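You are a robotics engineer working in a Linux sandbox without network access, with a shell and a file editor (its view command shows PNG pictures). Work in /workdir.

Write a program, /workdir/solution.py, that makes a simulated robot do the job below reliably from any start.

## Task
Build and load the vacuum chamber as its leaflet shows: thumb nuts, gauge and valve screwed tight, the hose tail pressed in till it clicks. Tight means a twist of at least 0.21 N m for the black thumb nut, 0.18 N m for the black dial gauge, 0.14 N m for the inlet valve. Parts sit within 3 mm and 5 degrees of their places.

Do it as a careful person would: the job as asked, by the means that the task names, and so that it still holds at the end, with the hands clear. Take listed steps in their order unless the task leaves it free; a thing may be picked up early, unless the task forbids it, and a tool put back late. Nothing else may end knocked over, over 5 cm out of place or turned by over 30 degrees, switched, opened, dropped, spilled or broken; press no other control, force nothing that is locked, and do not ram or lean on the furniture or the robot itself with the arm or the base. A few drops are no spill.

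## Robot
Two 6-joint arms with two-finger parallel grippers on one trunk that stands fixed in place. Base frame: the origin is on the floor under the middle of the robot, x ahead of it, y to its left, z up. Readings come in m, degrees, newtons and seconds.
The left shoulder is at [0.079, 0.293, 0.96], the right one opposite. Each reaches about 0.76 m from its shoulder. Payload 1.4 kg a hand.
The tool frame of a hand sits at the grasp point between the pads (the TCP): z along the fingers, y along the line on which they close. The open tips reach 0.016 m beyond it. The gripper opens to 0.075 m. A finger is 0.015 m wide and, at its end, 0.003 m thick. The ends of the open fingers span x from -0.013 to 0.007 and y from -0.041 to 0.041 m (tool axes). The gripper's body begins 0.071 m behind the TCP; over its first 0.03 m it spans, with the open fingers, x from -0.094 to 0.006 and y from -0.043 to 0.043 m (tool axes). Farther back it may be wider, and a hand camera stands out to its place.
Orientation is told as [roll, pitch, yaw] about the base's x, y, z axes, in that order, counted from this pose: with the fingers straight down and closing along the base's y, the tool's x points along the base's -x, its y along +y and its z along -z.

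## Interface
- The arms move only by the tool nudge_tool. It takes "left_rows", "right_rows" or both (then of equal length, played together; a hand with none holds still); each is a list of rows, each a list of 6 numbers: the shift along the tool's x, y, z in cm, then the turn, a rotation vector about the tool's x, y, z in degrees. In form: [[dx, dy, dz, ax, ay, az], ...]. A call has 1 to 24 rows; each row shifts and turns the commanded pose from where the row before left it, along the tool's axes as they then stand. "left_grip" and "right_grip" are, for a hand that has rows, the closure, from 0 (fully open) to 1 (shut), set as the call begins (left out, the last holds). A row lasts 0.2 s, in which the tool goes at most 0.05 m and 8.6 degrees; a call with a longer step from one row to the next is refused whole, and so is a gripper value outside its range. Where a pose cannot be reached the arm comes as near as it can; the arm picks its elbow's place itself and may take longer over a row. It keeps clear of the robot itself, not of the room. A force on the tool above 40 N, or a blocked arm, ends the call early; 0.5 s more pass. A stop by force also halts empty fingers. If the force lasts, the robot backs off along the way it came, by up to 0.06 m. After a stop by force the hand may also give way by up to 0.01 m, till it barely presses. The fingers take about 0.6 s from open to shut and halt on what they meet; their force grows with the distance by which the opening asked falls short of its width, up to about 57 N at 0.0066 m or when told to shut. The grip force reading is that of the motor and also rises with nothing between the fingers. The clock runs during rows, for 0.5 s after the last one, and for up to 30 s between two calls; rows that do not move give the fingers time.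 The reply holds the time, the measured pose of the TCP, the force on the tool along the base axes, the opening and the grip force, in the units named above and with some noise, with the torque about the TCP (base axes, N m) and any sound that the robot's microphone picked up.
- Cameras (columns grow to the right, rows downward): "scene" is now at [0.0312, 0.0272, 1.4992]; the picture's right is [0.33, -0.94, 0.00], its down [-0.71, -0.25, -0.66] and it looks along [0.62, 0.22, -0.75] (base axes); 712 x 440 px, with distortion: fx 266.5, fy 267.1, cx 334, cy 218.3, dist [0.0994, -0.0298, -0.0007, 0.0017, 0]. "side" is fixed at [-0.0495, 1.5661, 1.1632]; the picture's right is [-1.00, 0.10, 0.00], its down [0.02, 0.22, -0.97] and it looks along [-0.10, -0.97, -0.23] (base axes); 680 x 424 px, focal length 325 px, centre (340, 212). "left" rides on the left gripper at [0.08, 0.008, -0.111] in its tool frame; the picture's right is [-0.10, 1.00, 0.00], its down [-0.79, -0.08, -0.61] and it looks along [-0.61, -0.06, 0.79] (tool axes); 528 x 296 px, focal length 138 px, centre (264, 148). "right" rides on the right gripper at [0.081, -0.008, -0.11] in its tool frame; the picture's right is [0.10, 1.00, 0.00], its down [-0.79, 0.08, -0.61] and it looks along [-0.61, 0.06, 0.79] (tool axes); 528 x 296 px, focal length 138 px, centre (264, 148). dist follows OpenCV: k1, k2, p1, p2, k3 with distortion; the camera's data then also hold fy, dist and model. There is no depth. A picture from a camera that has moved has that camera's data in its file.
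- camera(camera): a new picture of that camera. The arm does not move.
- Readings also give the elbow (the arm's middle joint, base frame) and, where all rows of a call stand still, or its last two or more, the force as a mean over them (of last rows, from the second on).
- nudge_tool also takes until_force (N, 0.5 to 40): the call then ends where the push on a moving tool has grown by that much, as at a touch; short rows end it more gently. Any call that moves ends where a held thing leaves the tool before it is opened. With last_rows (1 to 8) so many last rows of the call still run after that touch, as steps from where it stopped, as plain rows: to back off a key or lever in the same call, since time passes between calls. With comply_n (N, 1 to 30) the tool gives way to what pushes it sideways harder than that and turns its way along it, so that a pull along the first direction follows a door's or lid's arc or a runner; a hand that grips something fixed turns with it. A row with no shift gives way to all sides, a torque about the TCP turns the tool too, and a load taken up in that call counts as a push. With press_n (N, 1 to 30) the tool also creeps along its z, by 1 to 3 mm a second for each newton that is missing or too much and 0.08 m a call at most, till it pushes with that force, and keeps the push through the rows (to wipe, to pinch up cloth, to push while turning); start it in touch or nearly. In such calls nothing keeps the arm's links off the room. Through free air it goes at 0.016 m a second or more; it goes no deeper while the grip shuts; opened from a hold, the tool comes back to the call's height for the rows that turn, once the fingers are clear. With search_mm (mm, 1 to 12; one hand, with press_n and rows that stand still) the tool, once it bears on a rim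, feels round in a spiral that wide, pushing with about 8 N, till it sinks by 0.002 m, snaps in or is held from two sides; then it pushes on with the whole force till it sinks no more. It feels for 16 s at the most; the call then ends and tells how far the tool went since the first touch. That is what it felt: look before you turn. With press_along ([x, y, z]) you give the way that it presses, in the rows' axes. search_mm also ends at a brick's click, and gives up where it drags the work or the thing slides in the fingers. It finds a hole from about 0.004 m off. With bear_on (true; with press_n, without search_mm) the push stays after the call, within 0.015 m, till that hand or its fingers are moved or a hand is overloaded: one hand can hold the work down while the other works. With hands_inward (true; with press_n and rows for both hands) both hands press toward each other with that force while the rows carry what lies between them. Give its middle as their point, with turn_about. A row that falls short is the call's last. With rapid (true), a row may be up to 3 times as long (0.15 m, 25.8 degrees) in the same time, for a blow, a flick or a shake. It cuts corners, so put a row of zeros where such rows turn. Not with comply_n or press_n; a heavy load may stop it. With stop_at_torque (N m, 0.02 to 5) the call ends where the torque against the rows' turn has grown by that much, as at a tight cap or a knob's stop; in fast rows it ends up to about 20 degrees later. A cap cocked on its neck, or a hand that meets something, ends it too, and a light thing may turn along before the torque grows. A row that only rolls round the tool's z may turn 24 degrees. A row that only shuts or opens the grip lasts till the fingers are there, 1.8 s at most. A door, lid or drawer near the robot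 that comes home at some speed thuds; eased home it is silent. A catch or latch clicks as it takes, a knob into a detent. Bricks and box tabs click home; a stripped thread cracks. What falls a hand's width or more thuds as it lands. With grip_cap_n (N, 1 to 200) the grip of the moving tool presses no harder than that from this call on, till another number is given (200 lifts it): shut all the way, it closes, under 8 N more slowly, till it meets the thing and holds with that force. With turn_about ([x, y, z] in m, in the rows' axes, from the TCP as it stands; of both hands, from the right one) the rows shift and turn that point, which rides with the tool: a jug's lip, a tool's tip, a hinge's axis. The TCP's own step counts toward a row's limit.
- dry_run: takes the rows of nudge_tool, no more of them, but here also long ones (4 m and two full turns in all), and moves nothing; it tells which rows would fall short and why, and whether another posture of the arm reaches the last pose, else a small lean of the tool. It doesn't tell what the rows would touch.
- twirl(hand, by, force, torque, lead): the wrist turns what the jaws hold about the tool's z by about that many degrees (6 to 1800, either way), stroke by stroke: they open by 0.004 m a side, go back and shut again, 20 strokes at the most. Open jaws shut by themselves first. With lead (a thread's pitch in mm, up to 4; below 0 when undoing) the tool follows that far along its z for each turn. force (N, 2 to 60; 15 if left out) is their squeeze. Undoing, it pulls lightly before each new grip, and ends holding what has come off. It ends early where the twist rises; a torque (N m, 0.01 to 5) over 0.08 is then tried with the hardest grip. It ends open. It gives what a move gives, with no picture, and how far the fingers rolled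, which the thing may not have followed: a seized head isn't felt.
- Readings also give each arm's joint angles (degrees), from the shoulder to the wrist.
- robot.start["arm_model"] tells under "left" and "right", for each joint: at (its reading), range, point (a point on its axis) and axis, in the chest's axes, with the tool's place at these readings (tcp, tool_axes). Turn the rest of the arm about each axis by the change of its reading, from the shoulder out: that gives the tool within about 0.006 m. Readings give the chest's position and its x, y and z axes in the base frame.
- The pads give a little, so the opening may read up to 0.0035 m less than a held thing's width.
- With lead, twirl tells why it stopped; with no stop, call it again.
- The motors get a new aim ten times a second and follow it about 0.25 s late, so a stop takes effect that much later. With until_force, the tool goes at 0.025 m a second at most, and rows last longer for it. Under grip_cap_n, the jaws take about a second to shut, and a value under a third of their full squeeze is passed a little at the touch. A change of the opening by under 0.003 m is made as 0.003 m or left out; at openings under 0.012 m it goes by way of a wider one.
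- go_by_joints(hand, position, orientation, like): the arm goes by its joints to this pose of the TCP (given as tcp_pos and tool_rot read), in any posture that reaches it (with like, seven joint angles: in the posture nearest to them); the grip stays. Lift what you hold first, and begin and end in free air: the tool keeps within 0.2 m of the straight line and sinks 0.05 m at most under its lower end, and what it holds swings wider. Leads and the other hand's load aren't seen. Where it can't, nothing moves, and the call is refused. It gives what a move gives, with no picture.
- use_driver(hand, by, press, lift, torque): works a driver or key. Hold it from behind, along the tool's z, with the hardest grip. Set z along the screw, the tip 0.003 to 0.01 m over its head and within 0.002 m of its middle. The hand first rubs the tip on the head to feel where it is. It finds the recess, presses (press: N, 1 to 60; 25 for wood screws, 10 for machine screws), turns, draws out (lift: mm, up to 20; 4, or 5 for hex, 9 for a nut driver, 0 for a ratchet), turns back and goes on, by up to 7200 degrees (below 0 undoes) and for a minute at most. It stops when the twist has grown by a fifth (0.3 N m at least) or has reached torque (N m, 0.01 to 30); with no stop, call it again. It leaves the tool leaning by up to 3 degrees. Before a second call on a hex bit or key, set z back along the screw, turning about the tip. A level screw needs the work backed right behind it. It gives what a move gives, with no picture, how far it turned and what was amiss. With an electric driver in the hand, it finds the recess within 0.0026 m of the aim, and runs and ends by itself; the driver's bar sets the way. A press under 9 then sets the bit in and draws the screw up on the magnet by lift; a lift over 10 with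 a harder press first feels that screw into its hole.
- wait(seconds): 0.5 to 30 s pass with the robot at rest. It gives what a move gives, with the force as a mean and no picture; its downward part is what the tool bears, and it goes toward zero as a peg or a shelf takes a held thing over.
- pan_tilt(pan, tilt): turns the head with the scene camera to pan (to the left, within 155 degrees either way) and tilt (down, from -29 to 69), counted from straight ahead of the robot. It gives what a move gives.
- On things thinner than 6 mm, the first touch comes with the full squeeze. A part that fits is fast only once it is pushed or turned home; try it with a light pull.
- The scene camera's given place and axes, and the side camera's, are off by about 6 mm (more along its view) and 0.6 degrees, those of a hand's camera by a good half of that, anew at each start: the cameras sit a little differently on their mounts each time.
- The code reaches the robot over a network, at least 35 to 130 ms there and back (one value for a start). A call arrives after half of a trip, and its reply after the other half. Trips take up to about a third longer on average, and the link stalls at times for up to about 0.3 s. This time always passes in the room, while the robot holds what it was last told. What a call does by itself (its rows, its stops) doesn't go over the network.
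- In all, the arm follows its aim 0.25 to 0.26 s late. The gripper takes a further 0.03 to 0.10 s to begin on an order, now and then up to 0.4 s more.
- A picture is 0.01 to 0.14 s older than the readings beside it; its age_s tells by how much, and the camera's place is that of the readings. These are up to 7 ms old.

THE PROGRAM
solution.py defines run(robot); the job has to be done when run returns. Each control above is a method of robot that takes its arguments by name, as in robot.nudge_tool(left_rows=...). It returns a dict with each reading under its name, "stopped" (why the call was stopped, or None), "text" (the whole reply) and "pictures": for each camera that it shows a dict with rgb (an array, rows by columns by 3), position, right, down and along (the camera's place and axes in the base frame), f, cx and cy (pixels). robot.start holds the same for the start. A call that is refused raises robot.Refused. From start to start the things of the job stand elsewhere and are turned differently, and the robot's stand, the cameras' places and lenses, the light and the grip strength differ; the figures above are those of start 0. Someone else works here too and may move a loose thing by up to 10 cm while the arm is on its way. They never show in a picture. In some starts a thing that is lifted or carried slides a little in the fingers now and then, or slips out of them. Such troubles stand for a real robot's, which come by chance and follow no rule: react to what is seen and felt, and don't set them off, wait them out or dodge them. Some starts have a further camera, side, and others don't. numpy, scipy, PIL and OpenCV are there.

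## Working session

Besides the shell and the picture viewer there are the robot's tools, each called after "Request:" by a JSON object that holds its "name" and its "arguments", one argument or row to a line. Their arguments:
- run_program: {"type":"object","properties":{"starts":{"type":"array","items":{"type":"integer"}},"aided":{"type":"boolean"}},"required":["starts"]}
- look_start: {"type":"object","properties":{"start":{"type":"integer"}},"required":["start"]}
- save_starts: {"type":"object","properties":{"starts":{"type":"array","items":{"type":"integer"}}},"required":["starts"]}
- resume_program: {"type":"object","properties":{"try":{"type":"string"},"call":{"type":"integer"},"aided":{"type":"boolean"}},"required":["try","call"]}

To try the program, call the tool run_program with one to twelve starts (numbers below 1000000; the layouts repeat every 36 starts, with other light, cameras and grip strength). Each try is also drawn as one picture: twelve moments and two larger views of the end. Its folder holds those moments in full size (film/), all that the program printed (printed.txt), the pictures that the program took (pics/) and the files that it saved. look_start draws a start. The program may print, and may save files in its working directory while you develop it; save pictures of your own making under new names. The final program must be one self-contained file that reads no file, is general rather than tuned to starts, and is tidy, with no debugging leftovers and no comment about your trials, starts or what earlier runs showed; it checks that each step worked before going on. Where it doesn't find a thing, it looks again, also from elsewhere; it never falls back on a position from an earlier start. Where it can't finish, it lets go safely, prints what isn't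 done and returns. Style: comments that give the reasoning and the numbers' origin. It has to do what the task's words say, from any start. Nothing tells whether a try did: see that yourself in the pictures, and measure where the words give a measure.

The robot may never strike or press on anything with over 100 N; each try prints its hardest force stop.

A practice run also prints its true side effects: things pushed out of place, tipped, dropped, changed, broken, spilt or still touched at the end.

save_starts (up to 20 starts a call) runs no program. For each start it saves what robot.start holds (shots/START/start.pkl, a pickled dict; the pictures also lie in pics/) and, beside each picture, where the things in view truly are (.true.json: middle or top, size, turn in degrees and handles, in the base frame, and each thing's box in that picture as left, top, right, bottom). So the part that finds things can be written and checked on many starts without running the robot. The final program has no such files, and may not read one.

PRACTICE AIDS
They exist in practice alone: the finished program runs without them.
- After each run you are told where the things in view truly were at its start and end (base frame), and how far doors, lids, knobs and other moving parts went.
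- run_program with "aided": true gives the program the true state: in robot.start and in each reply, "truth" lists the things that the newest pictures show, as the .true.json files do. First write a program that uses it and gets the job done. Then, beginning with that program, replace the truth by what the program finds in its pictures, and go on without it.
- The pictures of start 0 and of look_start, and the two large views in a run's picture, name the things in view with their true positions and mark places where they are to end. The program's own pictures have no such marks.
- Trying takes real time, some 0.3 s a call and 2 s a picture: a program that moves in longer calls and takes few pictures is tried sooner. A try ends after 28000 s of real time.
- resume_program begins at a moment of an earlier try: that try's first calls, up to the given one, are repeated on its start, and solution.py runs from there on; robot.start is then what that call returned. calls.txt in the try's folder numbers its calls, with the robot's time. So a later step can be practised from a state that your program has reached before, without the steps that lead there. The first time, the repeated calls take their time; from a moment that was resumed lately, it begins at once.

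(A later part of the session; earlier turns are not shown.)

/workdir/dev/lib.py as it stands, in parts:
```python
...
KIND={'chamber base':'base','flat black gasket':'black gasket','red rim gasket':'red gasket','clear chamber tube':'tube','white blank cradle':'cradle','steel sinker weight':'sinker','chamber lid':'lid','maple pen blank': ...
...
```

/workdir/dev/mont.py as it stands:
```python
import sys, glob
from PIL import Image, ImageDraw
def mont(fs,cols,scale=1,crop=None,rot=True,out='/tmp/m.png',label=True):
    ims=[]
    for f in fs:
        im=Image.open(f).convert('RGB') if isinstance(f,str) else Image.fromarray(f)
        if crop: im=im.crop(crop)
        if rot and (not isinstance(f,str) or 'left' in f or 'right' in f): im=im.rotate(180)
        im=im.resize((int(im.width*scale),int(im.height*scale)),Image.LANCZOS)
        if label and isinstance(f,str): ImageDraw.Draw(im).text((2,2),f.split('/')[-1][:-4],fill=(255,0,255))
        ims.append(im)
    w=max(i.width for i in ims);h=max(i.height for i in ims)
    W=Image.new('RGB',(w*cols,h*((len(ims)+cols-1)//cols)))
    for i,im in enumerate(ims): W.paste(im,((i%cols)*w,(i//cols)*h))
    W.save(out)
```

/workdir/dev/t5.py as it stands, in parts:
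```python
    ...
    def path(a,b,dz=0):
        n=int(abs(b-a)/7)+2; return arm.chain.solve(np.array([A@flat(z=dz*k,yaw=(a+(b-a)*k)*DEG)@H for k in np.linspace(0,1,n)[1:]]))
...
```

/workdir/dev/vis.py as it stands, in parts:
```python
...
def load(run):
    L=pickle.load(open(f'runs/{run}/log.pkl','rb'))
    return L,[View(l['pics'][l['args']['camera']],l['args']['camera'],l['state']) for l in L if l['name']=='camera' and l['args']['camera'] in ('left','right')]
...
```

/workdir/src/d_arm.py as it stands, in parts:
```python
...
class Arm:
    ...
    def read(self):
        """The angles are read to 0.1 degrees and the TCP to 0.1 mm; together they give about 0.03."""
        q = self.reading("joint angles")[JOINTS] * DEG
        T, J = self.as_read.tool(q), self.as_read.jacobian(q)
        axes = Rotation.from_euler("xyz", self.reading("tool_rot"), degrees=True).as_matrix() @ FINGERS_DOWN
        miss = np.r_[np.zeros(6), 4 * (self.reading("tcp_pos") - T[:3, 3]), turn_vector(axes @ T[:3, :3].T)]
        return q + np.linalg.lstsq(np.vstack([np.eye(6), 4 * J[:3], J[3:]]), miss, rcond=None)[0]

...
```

```bash
cd /workdir && cat > /tmp/sl.py <<'E'
exec(open('/workdir/dev/lib.py').read())
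# how far do held parts tilt in truth (slides)?
for d in sorted(glob.glob('/workdir/runs/0[23]*_start*')):
    run=os.path.basename(d)
    if not os.path.exists(d+'/log.pkl'): continue
    try: L=pickle.load(open(d+'/log.pkl','rb'))
    except Exception: continue
    if 'reply' not in L[0] or not L[0]['reply'].get('truth'): continue
    ev=[]; last={}
    for l in L:
        for t in l['reply'].get('truth') or []:
            k=KIND.get(t['name'],t['name'])
            if k in('nut','blank','washer','ring'): 
                if t['tilt']>5 and k in('blank','ring'): ev.append((l['n'],k,t['tilt']))
                continue
            c=np.array(t['centre'])
            if t['tilt']>4: ev.append((l['n'],k,t['tilt']))
    out=[];pk=None
    for n,k,t in ev:
        if pk and pk[1]==k and n-pk[3]<25: pk[2]=max(pk[2],t); pk[3]=n
        else: pk=[n,k,t,n]; out.append(pk)
    print(run,out)
E
python /tmp/sl.py; grep -c SLID runs/03[4-7]_*/notes.txt | tr '\n' ' '
```

```text
029_start0 [[506, 'lid', 8, 513]]
030_start0 [[465, 'lid', 12, 465]]
031_start0 []
032_start0 [[819, 'red gasket', 5, 819], [819, 'lid', 5, 819], [820, 'red gasket', 5, 820], [820, 'lid', 5, 820], [821, 'red gasket', 5, 821], [821, 'lid', 5, 821], [822, 'red gasket', 5, 822], [822, 'lid', 5, 822], [823, 'red gasket', 5, 823], [823, 'lid', 5, 823], [824, 'red gasket', 5, 824], [824, 'lid', 5, 824], [825, 'red gasket', 5, 825], [825, 'lid', 5, 825], [826, 'red gasket', 5, 826], [826, 'lid', 5, 826], [827, 'red gasket', 5, 827], [827, 'lid', 5, 827], [828, 'red gasket', 5, 828], [828, 'lid', 5, 828], [829, 'red gasket', 5, 829], [829, 'lid', 5, 829], [830, 'red gasket', 5, 830], [830, 'lid', 6, 830], [831, 'red gasket', 5, 831], [831, 'lid', 6, 831], [832, 'red gasket', 5, 832], [832, 'lid', 6, 832], [833, 'red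 gasket', 5, 833], [833, 'lid', 6, 833], [834, 'red gasket', 5, 834], [834, 'lid', 6, 834], [835, 'red gasket', 5, 835], [835, 'lid', 6, 835], [836, 'red gasket', 5, 836], [836, 'lid', 6, 836], [837, 'red gasket', 5, 837], [837, 'lid', 6, 837], [838, 'red gasket', 5, 838], [838, 'lid', 6, 838], [839, 'red gasket', 5, 839], [839, 'lid', 6, 839], [840, 'red gasket', 5, 840], [840, 'lid', 6, 840], [841, 'red gasket', 5, 841], [841, 'lid', 6, 841], [842, 'red gasket', 5, 842], [842, 'lid', 6, 842], [843, 'red gasket', 5, 843], [843, 'lid', 6, 843], [844, 'red gasket', 5, 844], [844, 'lid', 6, 844], [845, 'red gasket', 5, 845], [845, 'lid', 6, 845], [846, 'red gasket', 5, 846], [846, 'lid', 6, 846], [847, 'red gasket', 5, 847], [847, 'lid', 6, 847], [848, 'red gasket', 5, 848], [848, 'lid', 6, 848], [849, 'red gasket', 5, 849], [849, 'lid', 6, 849]]
033_start1 []
033_start14 []
033_start16 [[103, 'blank', 90, 126]]
033_start4 [[107, 'blank', 76, 297]]
033_start6 [[145, 'ring', 180, 191], [192, 'cradle', 90, 192], [192, 'ring', 180, 192], [193, 'cradle', 90, 193], [193, 'ring', 180, 193], [194, 'cradle', 90, 194], [194, 'ring', 180, 194], [195, 'cradle', 90, 195], [195, 'ring', 180, 195], [196, 'cradle', 90, 196], [196, 'ring', 180, 196], [197, 'cradle', 90, 197], [197, 'ring', 180, 197], [198, 'cradle', 90, 198], [198, 'ring', 180, 198], [199, 'cradle', 90, 199], [199, 'ring', 180, 199], [200, 'cradle', 90, 200], [200, 'ring', 180, 200], [201, 'cradle', 90, 201], [201, 'ring', 180, 201], [202, 'cradle', 90, 202], [202, 'ring', 180, 202], [203, 'cradle', 90, 203], [203, 'ring', 180, 203], [204, 'cradle', 90, 204], [204, 'ring', 180, 204], [205, 'cradle', 90, 205], [205, 'ring', 180, 205], [206, 'cradle', 90, 206], [206, 'ring', 180, 206], [207, 'cradle', 90, 207], [207, 'ring',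 180, 207], [208, 'cradle', 90, 208], [208, 'ring', 180, 208], [209, 'cradle', 90, 209], [209, 'ring', 180, 209], [210, 'cradle', 90, 210], [210, 'ring', 180, 210], [211, 'cradle', 90, 211], [211, 'ring', 180, 211], [212, 'cradle', 90, 212], [212, 'ring', 180, 212], [213, 'cradle', 90, 213], [213, 'ring', 180, 213], [214, 'cradle', 90, 214], [214, 'ring', 180, 214], [215, 'cradle', 90, 215], [215, 'ring', 180, 215], [216, 'cradle', 90, 216], [216, 'ring', 180, 216], [217, 'cradle', 90, 217], [217, 'ring', 180, 217], [218, 'cradle', 90, 218], [218, 'ring', 180, 218], [219, 'cradle', 90, 219], [219, 'ring', 180, 219], [220, 'cradle', 90, 220], [220, 'ring', 180, 220], [221, 'cradle', 90, 221], [221, 'ring', 180, 221], [222, 'cradle', 90, 222], [222, 'ring', 180, 222], [223, 'cradle', 90, 223], [223, 'ring', 180, 223], [224, 'cradle', 90, 224], [224, 'ring', 180, 224], [225, 'cradle', 90, 225], [225, 'ring', 180, 225], [226, 'cradle', 90, 226], [226, 'ring', 180, 226], [227, 'cradle', 90, 227], [227, 'ring', 180, 227], [228, 'cradle', 90, 228], [228, 'ring', 180, 228], [229, 'cradle', 90, 229], [229, 'ring', 180, 229], [230, 'cradle', 90, 230], [230, 'ring', 180, 230], [231, 'cradle', 90, 231], [231, 'ring', 180, 231], [232, 'cradle', 90, 232], [232, 'ring', 180, 232], [233, 'cradle', 90, 233], [233, 'ring', 180, 233], [234, 'cradle', 90, 234], [234, 'ring', 180, 234], [235, 'cradle', 90, 235], [235, 'ring', 180, 235], [236, 'cradle', 90, 236], [236, 'ring', 180, 236], [237, 'cradle', 90, 237], [237, 'ring', 180, 237], [238, 'cradle', 90, 238], [238, 'ring', 180, 238], [239, 'cradle', 90, 239], [239, 'ring', 180, 239], [240, 'cradle', 90, 240], [240, 'ring', 180, 240], [241, 'cradle', 90, 241], [241, 'ring', 180, 241], [242, 'cradle', 90, 242], [242, 'ring', 180, 242], [243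, 'cradle', 90, 243], [243, 'ring', 180, 243], [244, 'cradle', 90, 244], [244, 'ring', 180, 244], [245, 'cradle', 90, 245], [245, 'ring', 180, 245], [246, 'cradle', 90, 246], [246, 'ring', 180, 246], [247, 'cradle', 90, 247], [247, 'ring', 180, 247], [248, 'cradle', 90, 248], [248, 'ring', 180, 248], [249, 'cradle', 90, 249], [249, 'ring', 180, 249], [250, 'cradle', 90, 250], [250, 'ring', 180, 250], [251, 'cradle', 90, 251], [251, 'ring', 180, 251], [252, 'cradle', 90, 252], [252, 'ring', 180, 252], [253, 'cradle', 90, 253], [253, 'lid', 6, 253], [253, 'ring', 180, 253], [254, 'cradle', 90, 254], [254, 'lid', 6, 254], [254, 'ring', 180, 254], [255, 'cradle', 90, 255], [255, 'lid', 6, 255], [255, 'ring', 180, 255], [256, 'cradle', 90, 256], [256, 'lid', 6, 256], [256, 'ring', 180, 256], [257, 'cradle', 90, 257], [257, 'lid', 6, 257], [257, 'ring', 180, 257], [258, 'cradle', 90, 258], [258, 'lid', 6, 258], [258, 'ring', 180, 258], [259, 'cradle', 90, 259], [259, 'lid', 6, 259], [259, 'ring', 180, 259], [260, 'cradle', 90, 260], [260, 'lid', 6, 260], [260, 'ring', 180, 260], [261, 'cradle', 90, 261], [261, 'lid', 6, 261], [261, 'ring', 180, 261], [262, 'cradle', 90, 262], [262, 'lid', 6, 262], [262, 'ring', 180, 262], [263, 'cradle', 90, 263], [263, 'lid', 6, 263], [263, 'ring', 180, 263], [264, 'cradle', 90, 264], [264, 'lid', 6, 264], [264, 'ring', 180, 264], [265, 'cradle', 90, 265], [265, 'lid', 6, 265], [265, 'ring', 180, 265], [266, 'cradle', 90, 266], [266, 'lid', 6, 266], [266, 'ring', 180, 266], [267, 'cradle', 90, 267], [267, 'lid', 6, 267], [267, 'ring', 180, 267], [268, 'cradle', 90, 268], [268, 'lid', 6, 268], [268, 'ring', 180, 268], [269, 'cradle', 90, 269], [269, 'lid', 6, 269], [269, 'ring', 180, 269], [270, 'cradle', 90, 270], [270, 'lid', 6, 270], [270,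 'ring', 180, 270], [271, 'cradle', 90, 271], [271, 'lid', 6, 271], [271, 'ring', 180, 271], [272, 'cradle', 90, 272], [272, 'lid', 6, 272], [272, 'ring', 180, 272], [273, 'cradle', 90, 273], [273, 'lid', 6, 273], [273, 'ring', 180, 273], [274, 'cradle', 90, 274], [274, 'lid', 6, 274], [274, 'ring', 180, 274], [275, 'cradle', 90, 275], [275, 'lid', 6, 275], [275, 'ring', 180, 275], [276, 'cradle', 90, 276], [276, 'lid', 6, 276], [276, 'ring', 180, 276], [277, 'cradle', 90, 277], [277, 'lid', 6, 277], [277, 'ring', 180, 277], [278, 'cradle', 90, 278], [278, 'lid', 6, 278], [278, 'ring', 180, 278], [279, 'cradle', 90, 279], [279, 'lid', 6, 279], [279, 'ring', 180, 279], [280, 'cradle', 90, 280], [280, 'lid', 6, 280], [280, 'ring', 180, 280], [281, 'cradle', 90, 281], [281, 'lid', 6, 281], [281, 'ring', 180, 281], [282, 'cradle', 90, 282], [282, 'lid', 6, 282], [282, 'ring', 180, 282], [283, 'cradle', 90, 283], [283, 'lid', 6, 283], [283, 'ring', 180, 283], [284, 'cradle', 90, 284], [284, 'lid', 6, 284], [284, 'ring', 180, 284], [285, 'cradle', 90, 285], [285, 'lid', 6, 285], [285, 'ring', 180, 285], [286, 'cradle', 90, 286], [286, 'lid', 6, 286], [286, 'ring', 180, 286], [287, 'cradle', 90, 287], [287, 'lid', 6, 287], [287, 'ring', 180, 287], [288, 'cradle', 90, 288], [288, 'lid', 6, 288], [288, 'ring', 180, 288], [289, 'cradle', 90, 289], [289, 'lid', 6, 289], [289, 'ring', 180, 289], [290, 'cradle', 90, 290], [290, 'lid', 6, 290], [290, 'ring', 180, 290], [291, 'cradle', 90, 291], [291, 'lid', 6, 291], [291, 'ring', 180, 291], [292, 'cradle', 90, 292], [292, 'lid', 6, 292], [292, 'ring', 180, 292], [293, 'cradle', 90, 293], [293, 'lid', 6, 293], [293, 'ring', 180, 293], [294, 'cradle', 90, 294], [294, 'lid', 6, 294], [294, 'ring', 180, 294], [295, 'cradle', 90, 295], [295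, 'lid', 6, 295], [295, 'ring', 180, 295], [296, 'cradle', 90, 296], [296, 'lid', 6, 296], [296, 'ring', 180, 296], [297, 'cradle', 90, 297], [297, 'lid', 6, 297], [297, 'ring', 180, 297], [298, 'cradle', 90, 298], [298, 'lid', 6, 298], [298, 'ring', 180, 298], [299, 'cradle', 90, 299], [299, 'lid', 6, 299], [299, 'ring', 180, 299], [300, 'cradle', 90, 300], [300, 'lid', 6, 300], [300, 'ring', 180, 300], [301, 'cradle', 90, 301], [301, 'lid', 6, 301], [301, 'ring', 180, 301], [302, 'cradle', 90, 302], [302, 'lid', 6, 302], [302, 'ring', 180, 302], [303, 'cradle', 90, 303], [303, 'lid', 6, 303], [303, 'ring', 180, 303], [304, 'cradle', 90, 304], [304, 'lid', 6, 304], [304, 'ring', 180, 304], [305, 'cradle', 90, 305], [305, 'lid', 6, 305], [305, 'ring', 180, 305]]
033_start9 [[147, 'ring', 180, 308]]
034_start1 [[191, 'cradle', 5, 191], [286, 'sinker', 87, 290], [291, 'tube', 5, 291], [291, 'sinker', 89, 291], [292, 'tube', 5, 292], [292, 'sinker', 22, 292], [296, 'tube', 9, 318]]
034_start14 [[493, 'lid', 18, 493]]
034_start16 []
034_start2 [[298, 'blank', 100, 399], [400, 'sinker', 32, 400], [400, 'blank', 104, 400], [401, 'sinker', 32, 401], [401, 'blank', 104, 401], [402, 'sinker', 32, 402], [402, 'blank', 104, 402], [403, 'sinker', 32, 403], [403, 'blank', 104, 403], [404, 'sinker', 32, 404], [404, 'blank', 104, 404], [405, 'sinker', 32, 405], [405, 'blank', 104, 405], [406, 'sinker', 32, 406], [406, 'blank', 104, 406], [407, 'sinker', 32, 407], [407, 'blank', 104, 407], [408, 'sinker', 32, 408], [408, 'blank', 104, 408], [409, 'sinker', 32, 409], [409, 'blank', 104, 409], [410, 'sinker', 32, 410], [410, 'blank', 104, 410], [411, 'sinker', 32, 411], [411, 'blank', 104, 411], [412, 'sinker', 32, 412], [412, 'blank', 104, 412], [413, 'sinker', 32, 413], [413, 'blank', 104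, 413], [414, 'sinker', 32, 414], [414, 'blank', 104, 414], [415, 'sinker', 32, 415], [415, 'blank', 104, 415], [416, 'sinker', 32, 416], [416, 'blank', 104, 416], [417, 'sinker', 32, 417], [417, 'blank', 104, 417], [418, 'sinker', 32, 418], [418, 'blank', 104, 418], [419, 'sinker', 32, 419], [419, 'blank', 104, 419], [420, 'sinker', 32, 420], [420, 'blank', 104, 420], [421, 'sinker', 32, 421], [421, 'blank', 104, 421], [422, 'sinker', 32, 422], [422, 'blank', 104, 422], [423, 'sinker', 32, 423], [423, 'blank', 104, 423], [424, 'sinker', 32, 424], [424, 'blank', 104, 424], [425, 'sinker', 32, 425], [425, 'blank', 104, 425], [426, 'sinker', 32, 426], [426, 'blank', 104, 426], [427, 'sinker', 32, 427], [427, 'blank', 103, 427], [428, 'sinker', 32, 428], [428, 'blank', 103, 428], [429, 'sinker', 32, 429], [429, 'blank', 103, 429], [430, 'sinker', 32, 430], [430, 'blank', 103, 430], [431, 'sinker', 32, 431], [431, 'blank', 103, 431], [432, 'tube', 12, 432], [432, 'sinker', 17, 432], [432, 'blank', 100, 432], [433, 'tube', 12, 433], [433, 'sinker', 17, 433], [433, 'blank', 100, 433]]
034_start3 [[199, 'blank', 8, 209], [305, 'tube', 10, 309]]
034_start4 [[301, 'blank', 90, 314], [315, 'sinker', 18, 315], [315, 'blank', 90, 356], [357, 'sinker', 94, 357], [357, 'blank', 90, 357], [358, 'sinker', 94, 358], [358, 'blank', 90, 358], [359, 'sinker', 94, 359], [359, 'blank', 90, 359], [360, 'sinker', 94, 360], [360, 'blank', 90, 360], [361, 'sinker', 94, 361], [361, 'blank', 90, 361], [362, 'sinker', 94, 362], [362, 'blank', 90, 362], [363, 'sinker', 94, 363], [363, 'blank', 90, 363], [364, 'sinker', 94, 364], [364, 'blank', 90, 364], [365, 'sinker', 94, 365], [365, 'blank', 90, 365], [366, 'sinker', 94, 366], [366, 'blank', 90, 366], [367, 'sinker', 95, 367], [367, 'blank', 90, 367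], [368, 'sinker', 95, 368], [368, 'blank', 90, 368], [369, 'sinker', 95, 369], [369, 'blank', 90, 369], [370, 'sinker', 96, 370], [370, 'blank', 90, 370], [371, 'sinker', 96, 371], [371, 'blank', 90, 371], [372, 'sinker', 96, 372], [372, 'blank', 90, 372], [373, 'sinker', 96, 373], [373, 'blank', 90, 373], [374, 'sinker', 96, 374], [374, 'blank', 90, 374], [375, 'sinker', 96, 375], [375, 'blank', 90, 375], [376, 'sinker', 96, 376], [376, 'blank', 90, 376], [377, 'sinker', 96, 377], [377, 'blank', 90, 377], [378, 'sinker', 96, 378], [378, 'blank', 90, 378], [379, 'sinker', 96, 379], [379, 'blank', 90, 379], [380, 'sinker', 97, 380], [380, 'blank', 90, 380], [381, 'sinker', 98, 381], [381, 'blank', 90, 381], [382, 'tube', 5, 382], [382, 'sinker', 98, 382], [382, 'blank', 90, 382], [383, 'tube', 7, 383], [383, 'sinker', 100, 383], [383, 'blank', 90, 383], [384, 'tube', 7, 384], [384, 'sinker', 100, 384], [384, 'blank', 90, 384], [385, 'tube', 7, 385], [385, 'sinker', 100, 385], [385, 'blank', 90, 385], [386, 'sinker', 71, 386], [386, 'blank', 90, 386], [387, 'sinker', 71, 387], [387, 'blank', 90, 387], [388, 'sinker', 71, 388], [388, 'blank', 90, 388], [389, 'sinker', 71, 389], [389, 'blank', 90, 389], [390, 'tube', 5, 390], [390, 'sinker', 71, 390], [390, 'blank', 90, 390], [391, 'tube', 5, 391], [391, 'sinker', 70, 391], [391, 'blank', 90, 391], [392, 'tube', 5, 392], [392, 'sinker', 70, 392], [392, 'blank', 90, 392], [393, 'tube', 5, 393], [393, 'sinker', 70, 393], [393, 'blank', 90, 393], [394, 'tube', 5, 394], [394, 'sinker', 70, 394], [394, 'blank', 90, 394], [395, 'sinker', 68, 395], [395, 'blank', 90, 395], [396, 'sinker', 68, 396], [396, 'blank', 90, 396], [397, 'sinker', 68, 397], [397, 'blank', 90, 397], [398, 'sinker', 68, 398], [398, 'blank', 90, 398], [399, 'sinker',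 68, 399], [399, 'blank', 90, 399], [400, 'sinker', 68, 400], [400, 'blank', 90, 400], [401, 'sinker', 68, 401], [401, 'blank', 90, 401], [402, 'sinker', 68, 402], [402, 'blank', 90, 402], [403, 'sinker', 68, 403], [403, 'blank', 90, 403], [404, 'sinker', 67, 404], [404, 'blank', 90, 404], [405, 'sinker', 67, 405], [405, 'blank', 90, 405], [406, 'sinker', 67, 406], [406, 'blank', 90, 406], [407, 'sinker', 67, 407], [407, 'blank', 90, 407], [408, 'sinker', 67, 408], [408, 'blank', 90, 408], [409, 'sinker', 67, 409], [409, 'blank', 90, 409], [410, 'sinker', 68, 410], [410, 'blank', 90, 410], [411, 'sinker', 68, 411], [411, 'blank', 90, 411], [412, 'sinker', 68, 412], [412, 'blank', 90, 412], [413, 'sinker', 68, 413], [413, 'blank', 90, 413], [414, 'sinker', 68, 414], [414, 'blank', 90, 414], [415, 'sinker', 68, 415], [415, 'blank', 90, 415], [416, 'sinker', 68, 416], [416, 'blank', 90, 416], [417, 'sinker', 68, 417], [417, 'blank', 90, 417], [418, 'sinker', 68, 418], [418, 'blank', 90, 418], [419, 'sinker', 68, 419], [419, 'blank', 90, 419], [420, 'sinker', 68, 420], [420, 'blank', 90, 420], [421, 'sinker', 68, 421], [421, 'blank', 90, 421], [422, 'sinker', 68, 422], [422, 'blank', 90, 422], [423, 'sinker', 68, 423], [423, 'blank', 90, 423], [424, 'sinker', 68, 424], [424, 'blank', 90, 424], [425, 'sinker', 68, 425], [425, 'blank', 90, 425], [426, 'sinker', 69, 426], [426, 'blank', 90, 426], [427, 'sinker', 69, 427], [427, 'blank', 90, 427], [428, 'sinker', 69, 428], [428, 'blank', 90, 428], [429, 'sinker', 69, 429], [429, 'blank', 90, 429], [430, 'sinker', 70, 430], [430, 'blank', 90, 430], [431, 'sinker', 70, 431], [431, 'blank', 90, 431], [432, 'sinker', 70, 432], [432, 'blank', 90, 432], [433, 'sinker', 70, 433], [433, 'blank', 90, 433], [434, 'sinker', 70, 434], [434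, 'blank', 90, 434], [435, 'sinker', 70, 435], [435, 'blank', 90, 435], [436, 'sinker', 70, 436], [436, 'blank', 90, 436], [437, 'sinker', 70, 437], [437, 'blank', 90, 437], [438, 'sinker', 70, 438], [438, 'blank', 90, 438], [439, 'sinker', 70, 439], [439, 'blank', 90, 439], [440, 'sinker', 71, 440], [440, 'blank', 90, 440], [441, 'sinker', 71, 441], [441, 'blank', 90, 441], [442, 'sinker', 71, 442], [442, 'blank', 90, 442], [443, 'sinker', 70, 443], [443, 'blank', 90, 443], [444, 'sinker', 70, 444], [444, 'blank', 90, 444], [445, 'sinker', 70, 445], [445, 'blank', 90, 445], [446, 'sinker', 70, 446], [446, 'blank', 90, 446], [447, 'sinker', 70, 447], [447, 'blank', 90, 447], [448, 'sinker', 70, 448], [448, 'blank', 90, 448], [449, 'sinker', 70, 449], [449, 'blank', 90, 449], [450, 'sinker', 70, 450], [450, 'blank', 90, 450], [451, 'sinker', 70, 451], [451, 'blank', 90, 451], [452, 'sinker', 70, 452], [452, 'blank', 90, 452], [453, 'sinker', 70, 453], [453, 'blank', 90, 453], [454, 'sinker', 70, 454], [454, 'blank', 90, 454], [455, 'sinker', 70, 455], [455, 'blank', 90, 455], [456, 'sinker', 70, 456], [456, 'blank', 90, 456], [457, 'sinker', 70, 457], [457, 'blank', 90, 457], [458, 'sinker', 70, 458], [458, 'blank', 90, 458], [459, 'sinker', 70, 459], [459, 'blank', 90, 459], [460, 'sinker', 70, 460], [460, 'blank', 90, 460], [461, 'sinker', 70, 461], [461, 'blank', 90, 461], [462, 'sinker', 70, 462], [462, 'blank', 90, 462], [463, 'sinker', 70, 463], [463, 'blank', 90, 463], [464, 'sinker', 70, 464], [464, 'blank', 90, 464], [465, 'sinker', 70, 465], [465, 'blank', 90, 465], [466, 'sinker', 70, 466], [466, 'blank', 90, 466], [467, 'sinker', 70, 467], [467, 'blank', 90, 467], [468, 'sinker', 70, 468], [468, 'blank', 90, 468], [469, 'sinker', 70, 469], [469, 'blank', 90, 469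], [470, 'sinker', 70, 470], [470, 'blank', 90, 470], [471, 'sinker', 70, 471], [471, 'blank', 90, 471], [472, 'sinker', 70, 472], [472, 'blank', 90, 472], [473, 'sinker', 70, 473], [473, 'blank', 90, 473], [474, 'sinker', 70, 474], [474, 'blank', 90, 474], [475, 'sinker', 70, 475], [475, 'blank', 90, 475], [476, 'sinker', 70, 476], [476, 'blank', 90, 476], [477, 'sinker', 70, 477], [477, 'blank', 90, 477], [478, 'sinker', 70, 478], [478, 'blank', 90, 478], [479, 'sinker', 70, 479], [479, 'blank', 90, 479], [480, 'sinker', 70, 480], [480, 'blank', 90, 480], [481, 'sinker', 70, 481], [481, 'blank', 90, 481], [482, 'sinker', 67, 482], [482, 'blank', 90, 482], [483, 'sinker', 67, 483], [483, 'blank', 90, 483], [484, 'sinker', 67, 484], [484, 'blank', 90, 484], [485, 'sinker', 67, 485], [485, 'blank', 90, 485], [486, 'sinker', 67, 486], [486, 'blank', 90, 486], [487, 'sinker', 67, 487], [487, 'blank', 90, 487], [488, 'sinker', 67, 488], [488, 'blank', 90, 488], [489, 'sinker', 67, 489], [489, 'blank', 90, 489], [490, 'sinker', 67, 490], [490, 'blank', 90, 490], [491, 'cradle', 7, 491], [491, 'sinker', 64, 491], [491, 'blank', 90, 491], [492, 'cradle', 7, 492], [492, 'sinker', 64, 492], [492, 'blank', 90, 492], [493, 'cradle', 7, 493], [493, 'sinker', 64, 493], [493, 'blank', 90, 493], [494, 'cradle', 7, 494], [494, 'sinker', 64, 494], [494, 'blank', 90, 494], [495, 'cradle', 7, 495], [495, 'sinker', 64, 495], [495, 'blank', 90, 495], [496, 'cradle', 7, 496], [496, 'sinker', 64, 496], [496, 'blank', 90, 496], [497, 'cradle', 7, 497], [497, 'sinker', 64, 497], [497, 'blank', 90, 497], [498, 'cradle', 7, 498], [498, 'sinker', 64, 498], [498, 'blank', 90, 498], [499, 'cradle', 7, 499], [499, 'sinker', 64, 499], [499, 'blank', 90, 499], [500, 'cradle', 7, 500], [500, 'sinker', 64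, 500], [500, 'blank', 90, 500], [501, 'cradle', 7, 501], [501, 'sinker', 64, 501], [501, 'blank', 90, 501], [502, 'cradle', 7, 502], [502, 'sinker', 64, 502], [502, 'blank', 90, 502], [503, 'cradle', 7, 503], [503, 'sinker', 64, 503], [503, 'blank', 90, 503], [504, 'cradle', 7, 504], [504, 'sinker', 64, 504], [504, 'blank', 90, 504], [505, 'cradle', 7, 505], [505, 'sinker', 64, 505], [505, 'blank', 90, 505], [506, 'cradle', 7, 506], [506, 'sinker', 64, 506], [506, 'blank', 90, 506], [507, 'cradle', 7, 507], [507, 'sinker', 64, 507], [507, 'blank', 90, 507], [508, 'cradle', 7, 508], [508, 'sinker', 64, 508], [508, 'blank', 90, 508], [509, 'cradle', 7, 509], [509, 'sinker', 64, 509], [509, 'blank', 90, 509], [510, 'cradle', 7, 510], [510, 'sinker', 64, 510], [510, 'blank', 90, 510], [511, 'cradle', 7, 511], [511, 'sinker', 64, 511], [511, 'blank', 90, 511], [512, 'cradle', 7, 512], [512, 'sinker', 64, 512], [512, 'blank', 90, 512], [513, 'cradle', 7, 513], [513, 'sinker', 64, 513], [513, 'blank', 90, 513], [514, 'cradle', 7, 514], [514, 'sinker', 64, 514], [514, 'blank', 90, 514], [515, 'cradle', 7, 515], [515, 'sinker', 64, 515], [515, 'blank', 90, 515], [516, 'cradle', 7, 516], [516, 'sinker', 65, 516], [516, 'blank', 90, 516], [517, 'cradle', 7, 517], [517, 'sinker', 65, 517], [517, 'blank', 90, 517], [518, 'cradle', 7, 518], [518, 'sinker', 65, 518], [518, 'blank', 90, 518], [519, 'cradle', 7, 519], [519, 'sinker', 65, 519], [519, 'blank', 90, 519], [520, 'cradle', 7, 520], [520, 'sinker', 65, 520], [520, 'blank', 90, 520], [521, 'cradle', 8, 521], [521, 'sinker', 64, 521], [521, 'blank', 90, 521], [522, 'cradle', 8, 522], [522, 'sinker', 64, 522], [522, 'blank', 90, 522], [523, 'cradle', 8, 523], [523, 'sinker', 64, 523], [523, 'blank', 90, 523], [524, 'cradle', 8, 524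], [524, 'sinker', 64, 524], [524, 'blank', 90, 524], [525, 'cradle', 8, 525], [525, 'sinker', 64, 525], [525, 'blank', 90, 525], [526, 'cradle', 8, 526], [526, 'sinker', 64, 526], [526, 'blank', 90, 526], [527, 'cradle', 8, 527], [527, 'sinker', 64, 527], [527, 'blank', 90, 527], [528, 'cradle', 8, 528], [528, 'sinker', 64, 528], [528, 'blank', 90, 528], [529, 'cradle', 8, 529], [529, 'sinker', 64, 529], [529, 'blank', 90, 529], [530, 'cradle', 8, 530], [530, 'sinker', 64, 530], [530, 'blank', 90, 530], [531, 'cradle', 8, 531], [531, 'sinker', 64, 531], [531, 'blank', 90, 531], [532, 'cradle', 8, 532], [532, 'sinker', 64, 532], [532, 'blank', 90, 532], [533, 'cradle', 8, 533], [533, 'sinker', 64, 533], [533, 'blank', 90, 533], [534, 'cradle', 8, 534], [534, 'sinker', 64, 534], [534, 'blank', 90, 534], [535, 'cradle', 8, 535], [535, 'sinker', 65, 535], [535, 'blank', 90, 535], [536, 'cradle', 8, 536], [536, 'sinker', 65, 536], [536, 'blank', 90, 536], [537, 'cradle', 8, 537], [537, 'sinker', 65, 537], [537, 'blank', 90, 537], [538, 'cradle', 8, 538], [538, 'sinker', 65, 538], [538, 'blank', 90, 538], [539, 'cradle', 8, 539], [539, 'sinker', 65, 539], [539, 'blank', 90, 539], [540, 'cradle', 8, 540], [540, 'sinker', 65, 540], [540, 'blank', 90, 540], [541, 'cradle', 8, 541], [541, 'sinker', 65, 541], [541, 'blank', 90, 541], [542, 'cradle', 8, 542], [542, 'sinker', 65, 542], [542, 'blank', 90, 542], [543, 'cradle', 8, 543], [543, 'sinker', 65, 543], [543, 'blank', 90, 543], [544, 'cradle', 8, 544], [544, 'sinker', 65, 544], [544, 'blank', 90, 544], [545, 'cradle', 8, 545], [545, 'sinker', 65, 545], [545, 'blank', 90, 545], [546, 'cradle', 8, 546], [546, 'sinker', 65, 546], [546, 'blank', 90, 546], [547, 'cradle', 8, 547], [547, 'sinker', 65, 547], [547, 'blank', 90, 547],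 [548, 'cradle', 8, 548], [548, 'sinker', 65, 548], [548, 'blank', 90, 548], [549, 'cradle', 8, 549], [549, 'sinker', 65, 549], [549, 'blank', 90, 549], [550, 'cradle', 8, 550], [550, 'sinker', 65, 550], [550, 'blank', 90, 550], [551, 'cradle', 8, 551], [551, 'sinker', 65, 551], [551, 'blank', 90, 551], [552, 'cradle', 8, 552], [552, 'sinker', 65, 552], [552, 'blank', 90, 552], [553, 'cradle', 8, 553], [553, 'sinker', 65, 553], [553, 'blank', 90, 553], [554, 'cradle', 8, 554], [554, 'sinker', 65, 554], [554, 'blank', 90, 554], [555, 'cradle', 8, 555], [555, 'sinker', 65, 555], [555, 'blank', 90, 555], [556, 'cradle', 8, 556], [556, 'sinker', 65, 556], [556, 'blank', 90, 556], [557, 'cradle', 8, 557], [557, 'sinker', 65, 557], [557, 'blank', 90, 557], [558, 'cradle', 8, 558], [558, 'sinker', 65, 558], [558, 'blank', 90, 558], [559, 'cradle', 8, 559], [559, 'sinker', 65, 559], [559, 'blank', 90, 559], [560, 'cradle', 8, 560], [560, 'sinker', 65, 560], [560, 'blank', 90, 560], [561, 'cradle', 8, 561], [561, 'sinker', 65, 561], [561, 'blank', 90, 561], [562, 'cradle', 8, 562], [562, 'sinker', 65, 562], [562, 'blank', 90, 562], [563, 'cradle', 8, 563], [563, 'sinker', 65, 563], [563, 'blank', 90, 563], [564, 'cradle', 8, 564], [564, 'sinker', 65, 564], [564, 'blank', 90, 564], [565, 'cradle', 8, 565], [565, 'sinker', 65, 565], [565, 'blank', 90, 565], [566, 'cradle', 8, 566], [566, 'sinker', 65, 566], [566, 'blank', 90, 566], [567, 'cradle', 8, 567], [567, 'sinker', 65, 567], [567, 'blank', 90, 567], [568, 'cradle', 8, 568], [568, 'sinker', 65, 568], [568, 'blank', 90, 568], [569, 'cradle', 8, 569], [569, 'sinker', 65, 569], [569, 'blank', 90, 569], [570, 'cradle', 8, 570], [570, 'sinker', 65, 570], [570, 'blank', 90, 570], [571, 'cradle', 8, 571], [571, 'sinker', 65, 571], [571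, 'blank', 90, 571], [572, 'cradle', 8, 572], [572, 'sinker', 65, 572], [572, 'blank', 90, 572], [573, 'cradle', 8, 573], [573, 'sinker', 65, 573], [573, 'blank', 90, 573], [574, 'cradle', 8, 574], [574, 'sinker', 65, 574], [574, 'blank', 90, 574], [575, 'cradle', 8, 575], [575, 'sinker', 65, 575], [575, 'blank', 90, 575], [576, 'cradle', 8, 576], [576, 'sinker', 65, 576], [576, 'blank', 90, 576], [577, 'cradle', 8, 577], [577, 'sinker', 65, 577], [577, 'blank', 90, 577], [578, 'cradle', 8, 578], [578, 'sinker', 65, 578], [578, 'blank', 90, 578], [579, 'cradle', 8, 579], [579, 'sinker', 65, 579], [579, 'blank', 90, 579], [580, 'cradle', 8, 580], [580, 'sinker', 65, 580], [580, 'blank', 90, 580], [581, 'cradle', 8, 581], [581, 'sinker', 65, 581], [581, 'blank', 90, 581], [582, 'cradle', 8, 582], [582, 'sinker', 65, 582], [582, 'blank', 90, 582], [583, 'cradle', 8, 583], [583, 'sinker', 65, 583], [583, 'blank', 90, 583], [584, 'cradle', 8, 584], [584, 'sinker', 65, 584], [584, 'blank', 90, 584], [585, 'cradle', 8, 585], [585, 'sinker', 65, 585], [585, 'blank', 90, 585], [586, 'cradle', 8, 586], [586, 'sinker', 65, 586], [586, 'blank', 90, 586], [587, 'cradle', 8, 587], [587, 'sinker', 65, 587], [587, 'blank', 90, 587], [588, 'cradle', 8, 588], [588, 'sinker', 65, 588], [588, 'blank', 90, 588], [589, 'cradle', 8, 589], [589, 'sinker', 65, 589], [589, 'blank', 90, 589], [590, 'cradle', 8, 590], [590, 'sinker', 65, 590], [590, 'blank', 90, 590], [591, 'cradle', 8, 591], [591, 'sinker', 65, 591], [591, 'blank', 90, 591], [592, 'cradle', 8, 592], [592, 'sinker', 65, 592], [592, 'blank', 90, 592], [593, 'cradle', 9, 593], [593, 'sinker', 65, 593], [593, 'blank', 90, 593], [594, 'cradle', 9, 594], [594, 'sinker', 65, 594], [594, 'blank', 90, 594], [595, 'cradle', 44, 595], [595,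 'sinker', 46, 595], [595, 'blank', 90, 595], [596, 'cradle', 44, 596], [596, 'sinker', 46, 596], [596, 'blank', 90, 596], [597, 'cradle', 43, 597], [597, 'sinker', 46, 597], [597, 'blank', 90, 597], [598, 'cradle', 43, 598], [598, 'sinker', 47, 598], [598, 'blank', 90, 598], [599, 'cradle', 43, 599], [599, 'sinker', 47, 599], [599, 'blank', 90, 599], [600, 'cradle', 44, 600], [600, 'sinker', 46, 600], [600, 'blank', 90, 600], [601, 'tube', 5, 601], [601, 'cradle', 35, 601], [601, 'sinker', 50, 601], [601, 'blank', 90, 601], [602, 'tube', 5, 602], [602, 'cradle', 35, 602], [602, 'sinker', 50, 602], [602, 'blank', 90, 602], [603, 'tube', 5, 603], [603, 'cradle', 35, 603], [603, 'sinker', 50, 603], [603, 'blank', 90, 603], [604, 'tube', 5, 604], [604, 'cradle', 35, 604], [604, 'sinker', 50, 604], [604, 'blank', 90, 604]]
< truncated lines 17-24 >
...adle', 84, 1649], [1649, 'blank', 82, 1649], [1650, 'cradle', 84, 1650], [1650, 'blank', 82, 1650], [1651, 'cradle', 84, 1651], [1651, 'blank', 82, 1651], [1652, 'cradle', 84, 1652], [1652, 'blank', 82, 1652], [1653, 'cradle', 84, 1653], [1653, 'blank', 82, 1653], [1654, 'cradle', 84, 1654], [1654, 'blank', 82, 1654], [1655, 'cradle', 84, 1655], [1655, 'blank', 82, 1655], [1656, 'cradle', 84, 1656], [1656, 'blank', 82, 1656], [1657, 'cradle', 84, 1657], [1657, 'blank', 82, 1657], [1658, 'cradle', 84, 1658], [1658, 'blank', 82, 1658], [1659, 'cradle', 84, 1659], [1659, 'blank', 82, 1659], [1660, 'cradle', 84, 1660], [1660, 'blank', 82, 1660], [1661, 'cradle', 84, 1661], [1661, 'blank', 82, 1661], [1662, 'cradle', 84, 1662], [1662, 'blank', 82, 1662], [1663, 'cradle', 84, 1663], [1663, 'blank', 82, 1663], [1664, 'cradle', 84, 1664], [1664, 'blank', 82, 1664], [1665, 'cradle', 84, 1665], [1665, 'blank', 82, 1665], [1666, 'cradle',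 84, 1666], [1666, 'blank', 124, 1666], [1667, 'cradle', 84, 1667], [1667, 'blank', 90, 1667], [1668, 'cradle', 84, 1668], [1668, 'blank', 90, 1668], [1669, 'cradle', 84, 1669], [1669, 'blank', 90, 1669], [1670, 'cradle', 84, 1670], [1670, 'blank', 90, 1670], [1671, 'cradle', 84, 1671], [1671, 'blank', 90, 1671], [1672, 'cradle', 84, 1672], [1672, 'blank', 90, 1672], [1673, 'cradle', 84, 1673], [1673, 'blank', 90, 1673], [1674, 'cradle', 84, 1674], [1674, 'blank', 90, 1674], [1675, 'cradle', 84, 1675], [1675, 'blank', 90, 1675], [1676, 'cradle', 84, 1676], [1676, 'blank', 90, 1676]]
036_start3 [[395, 'cradle', 7, 395], [395, 'blank', 7, 395], [1309, 'ring', 7, 1482]]
036_start5 [[155, 'cradle', 8, 155], [1464, 'ring', 8, 1517]]
036_start6 [[123, 'cradle', 18, 123], [277, 'sinker', 12, 277], [865, 'ring', 6, 884]]
036_start7 [[147, 'cradle', 10, 147]]
037_start0 [[115, 'cradle', 7, 115], [296, 'cradle', 5, 296], [519, 'sinker', 10, 519], [778, 'ring', 22, 945]]
037_start1 [[311, 'sinker', 5, 311], [610, 'ring', 8, 641]]
037_start10 [[195, 'cradle', 5, 195], [320, 'cradle', 10, 320], [320, 'blank', 16, 320], [338, 'ring', 180, 545], [546, 'lid', 6, 546], [546, 'ring', 180, 1137]]
037_start15 [[114, 'black gasket', 5, 114], [374, 'tube', 91, 443]]
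037_start17 [[51, 'sinker', 6, 56], [449, 'tube', 5, 450], [647, 'ring', 9, 762]]
037_start7 [[156, 'cradle', 10, 156], [232, 'cradle', 9, 232], [737, 'ring', 7, 769]]
037_start8 [[146, 'cradle', 22, 146]]
runs/034_start1/notes.txt:0 runs/034_start14/notes.txt:0 runs/034_start16/notes.txt:0 runs/034_start2/notes.txt:0 runs/034_start3/notes.txt:0 runs/034_start4/notes.txt:0 runs/034_start6/notes.txt:0 runs/034_start9/notes.txt:0 runs/035_start12/notes.txt:0 runs/035_start20/notes.txt:0 runs/035_start3/notes.txt:0 runs/035_start6/notes.txt:0 runs/036_start0/notes.txt:0 runs/036_start1/notes.txt:1 runs/036_start3/notes.txt:0 runs/036_start5/notes.txt:0 runs/036_start6/notes.txt:0 runs/036_start7/notes.txt:0 runs/037_start0/notes.txt:0 runs/037_start1/notes.txt:1 runs/037_start10/notes.txt:0 runs/037_start15/notes.txt:0 runs/037_start17/notes.txt:1 runs/037_start7/notes.txt:0 runs/037_start8/notes.txt:0 
```

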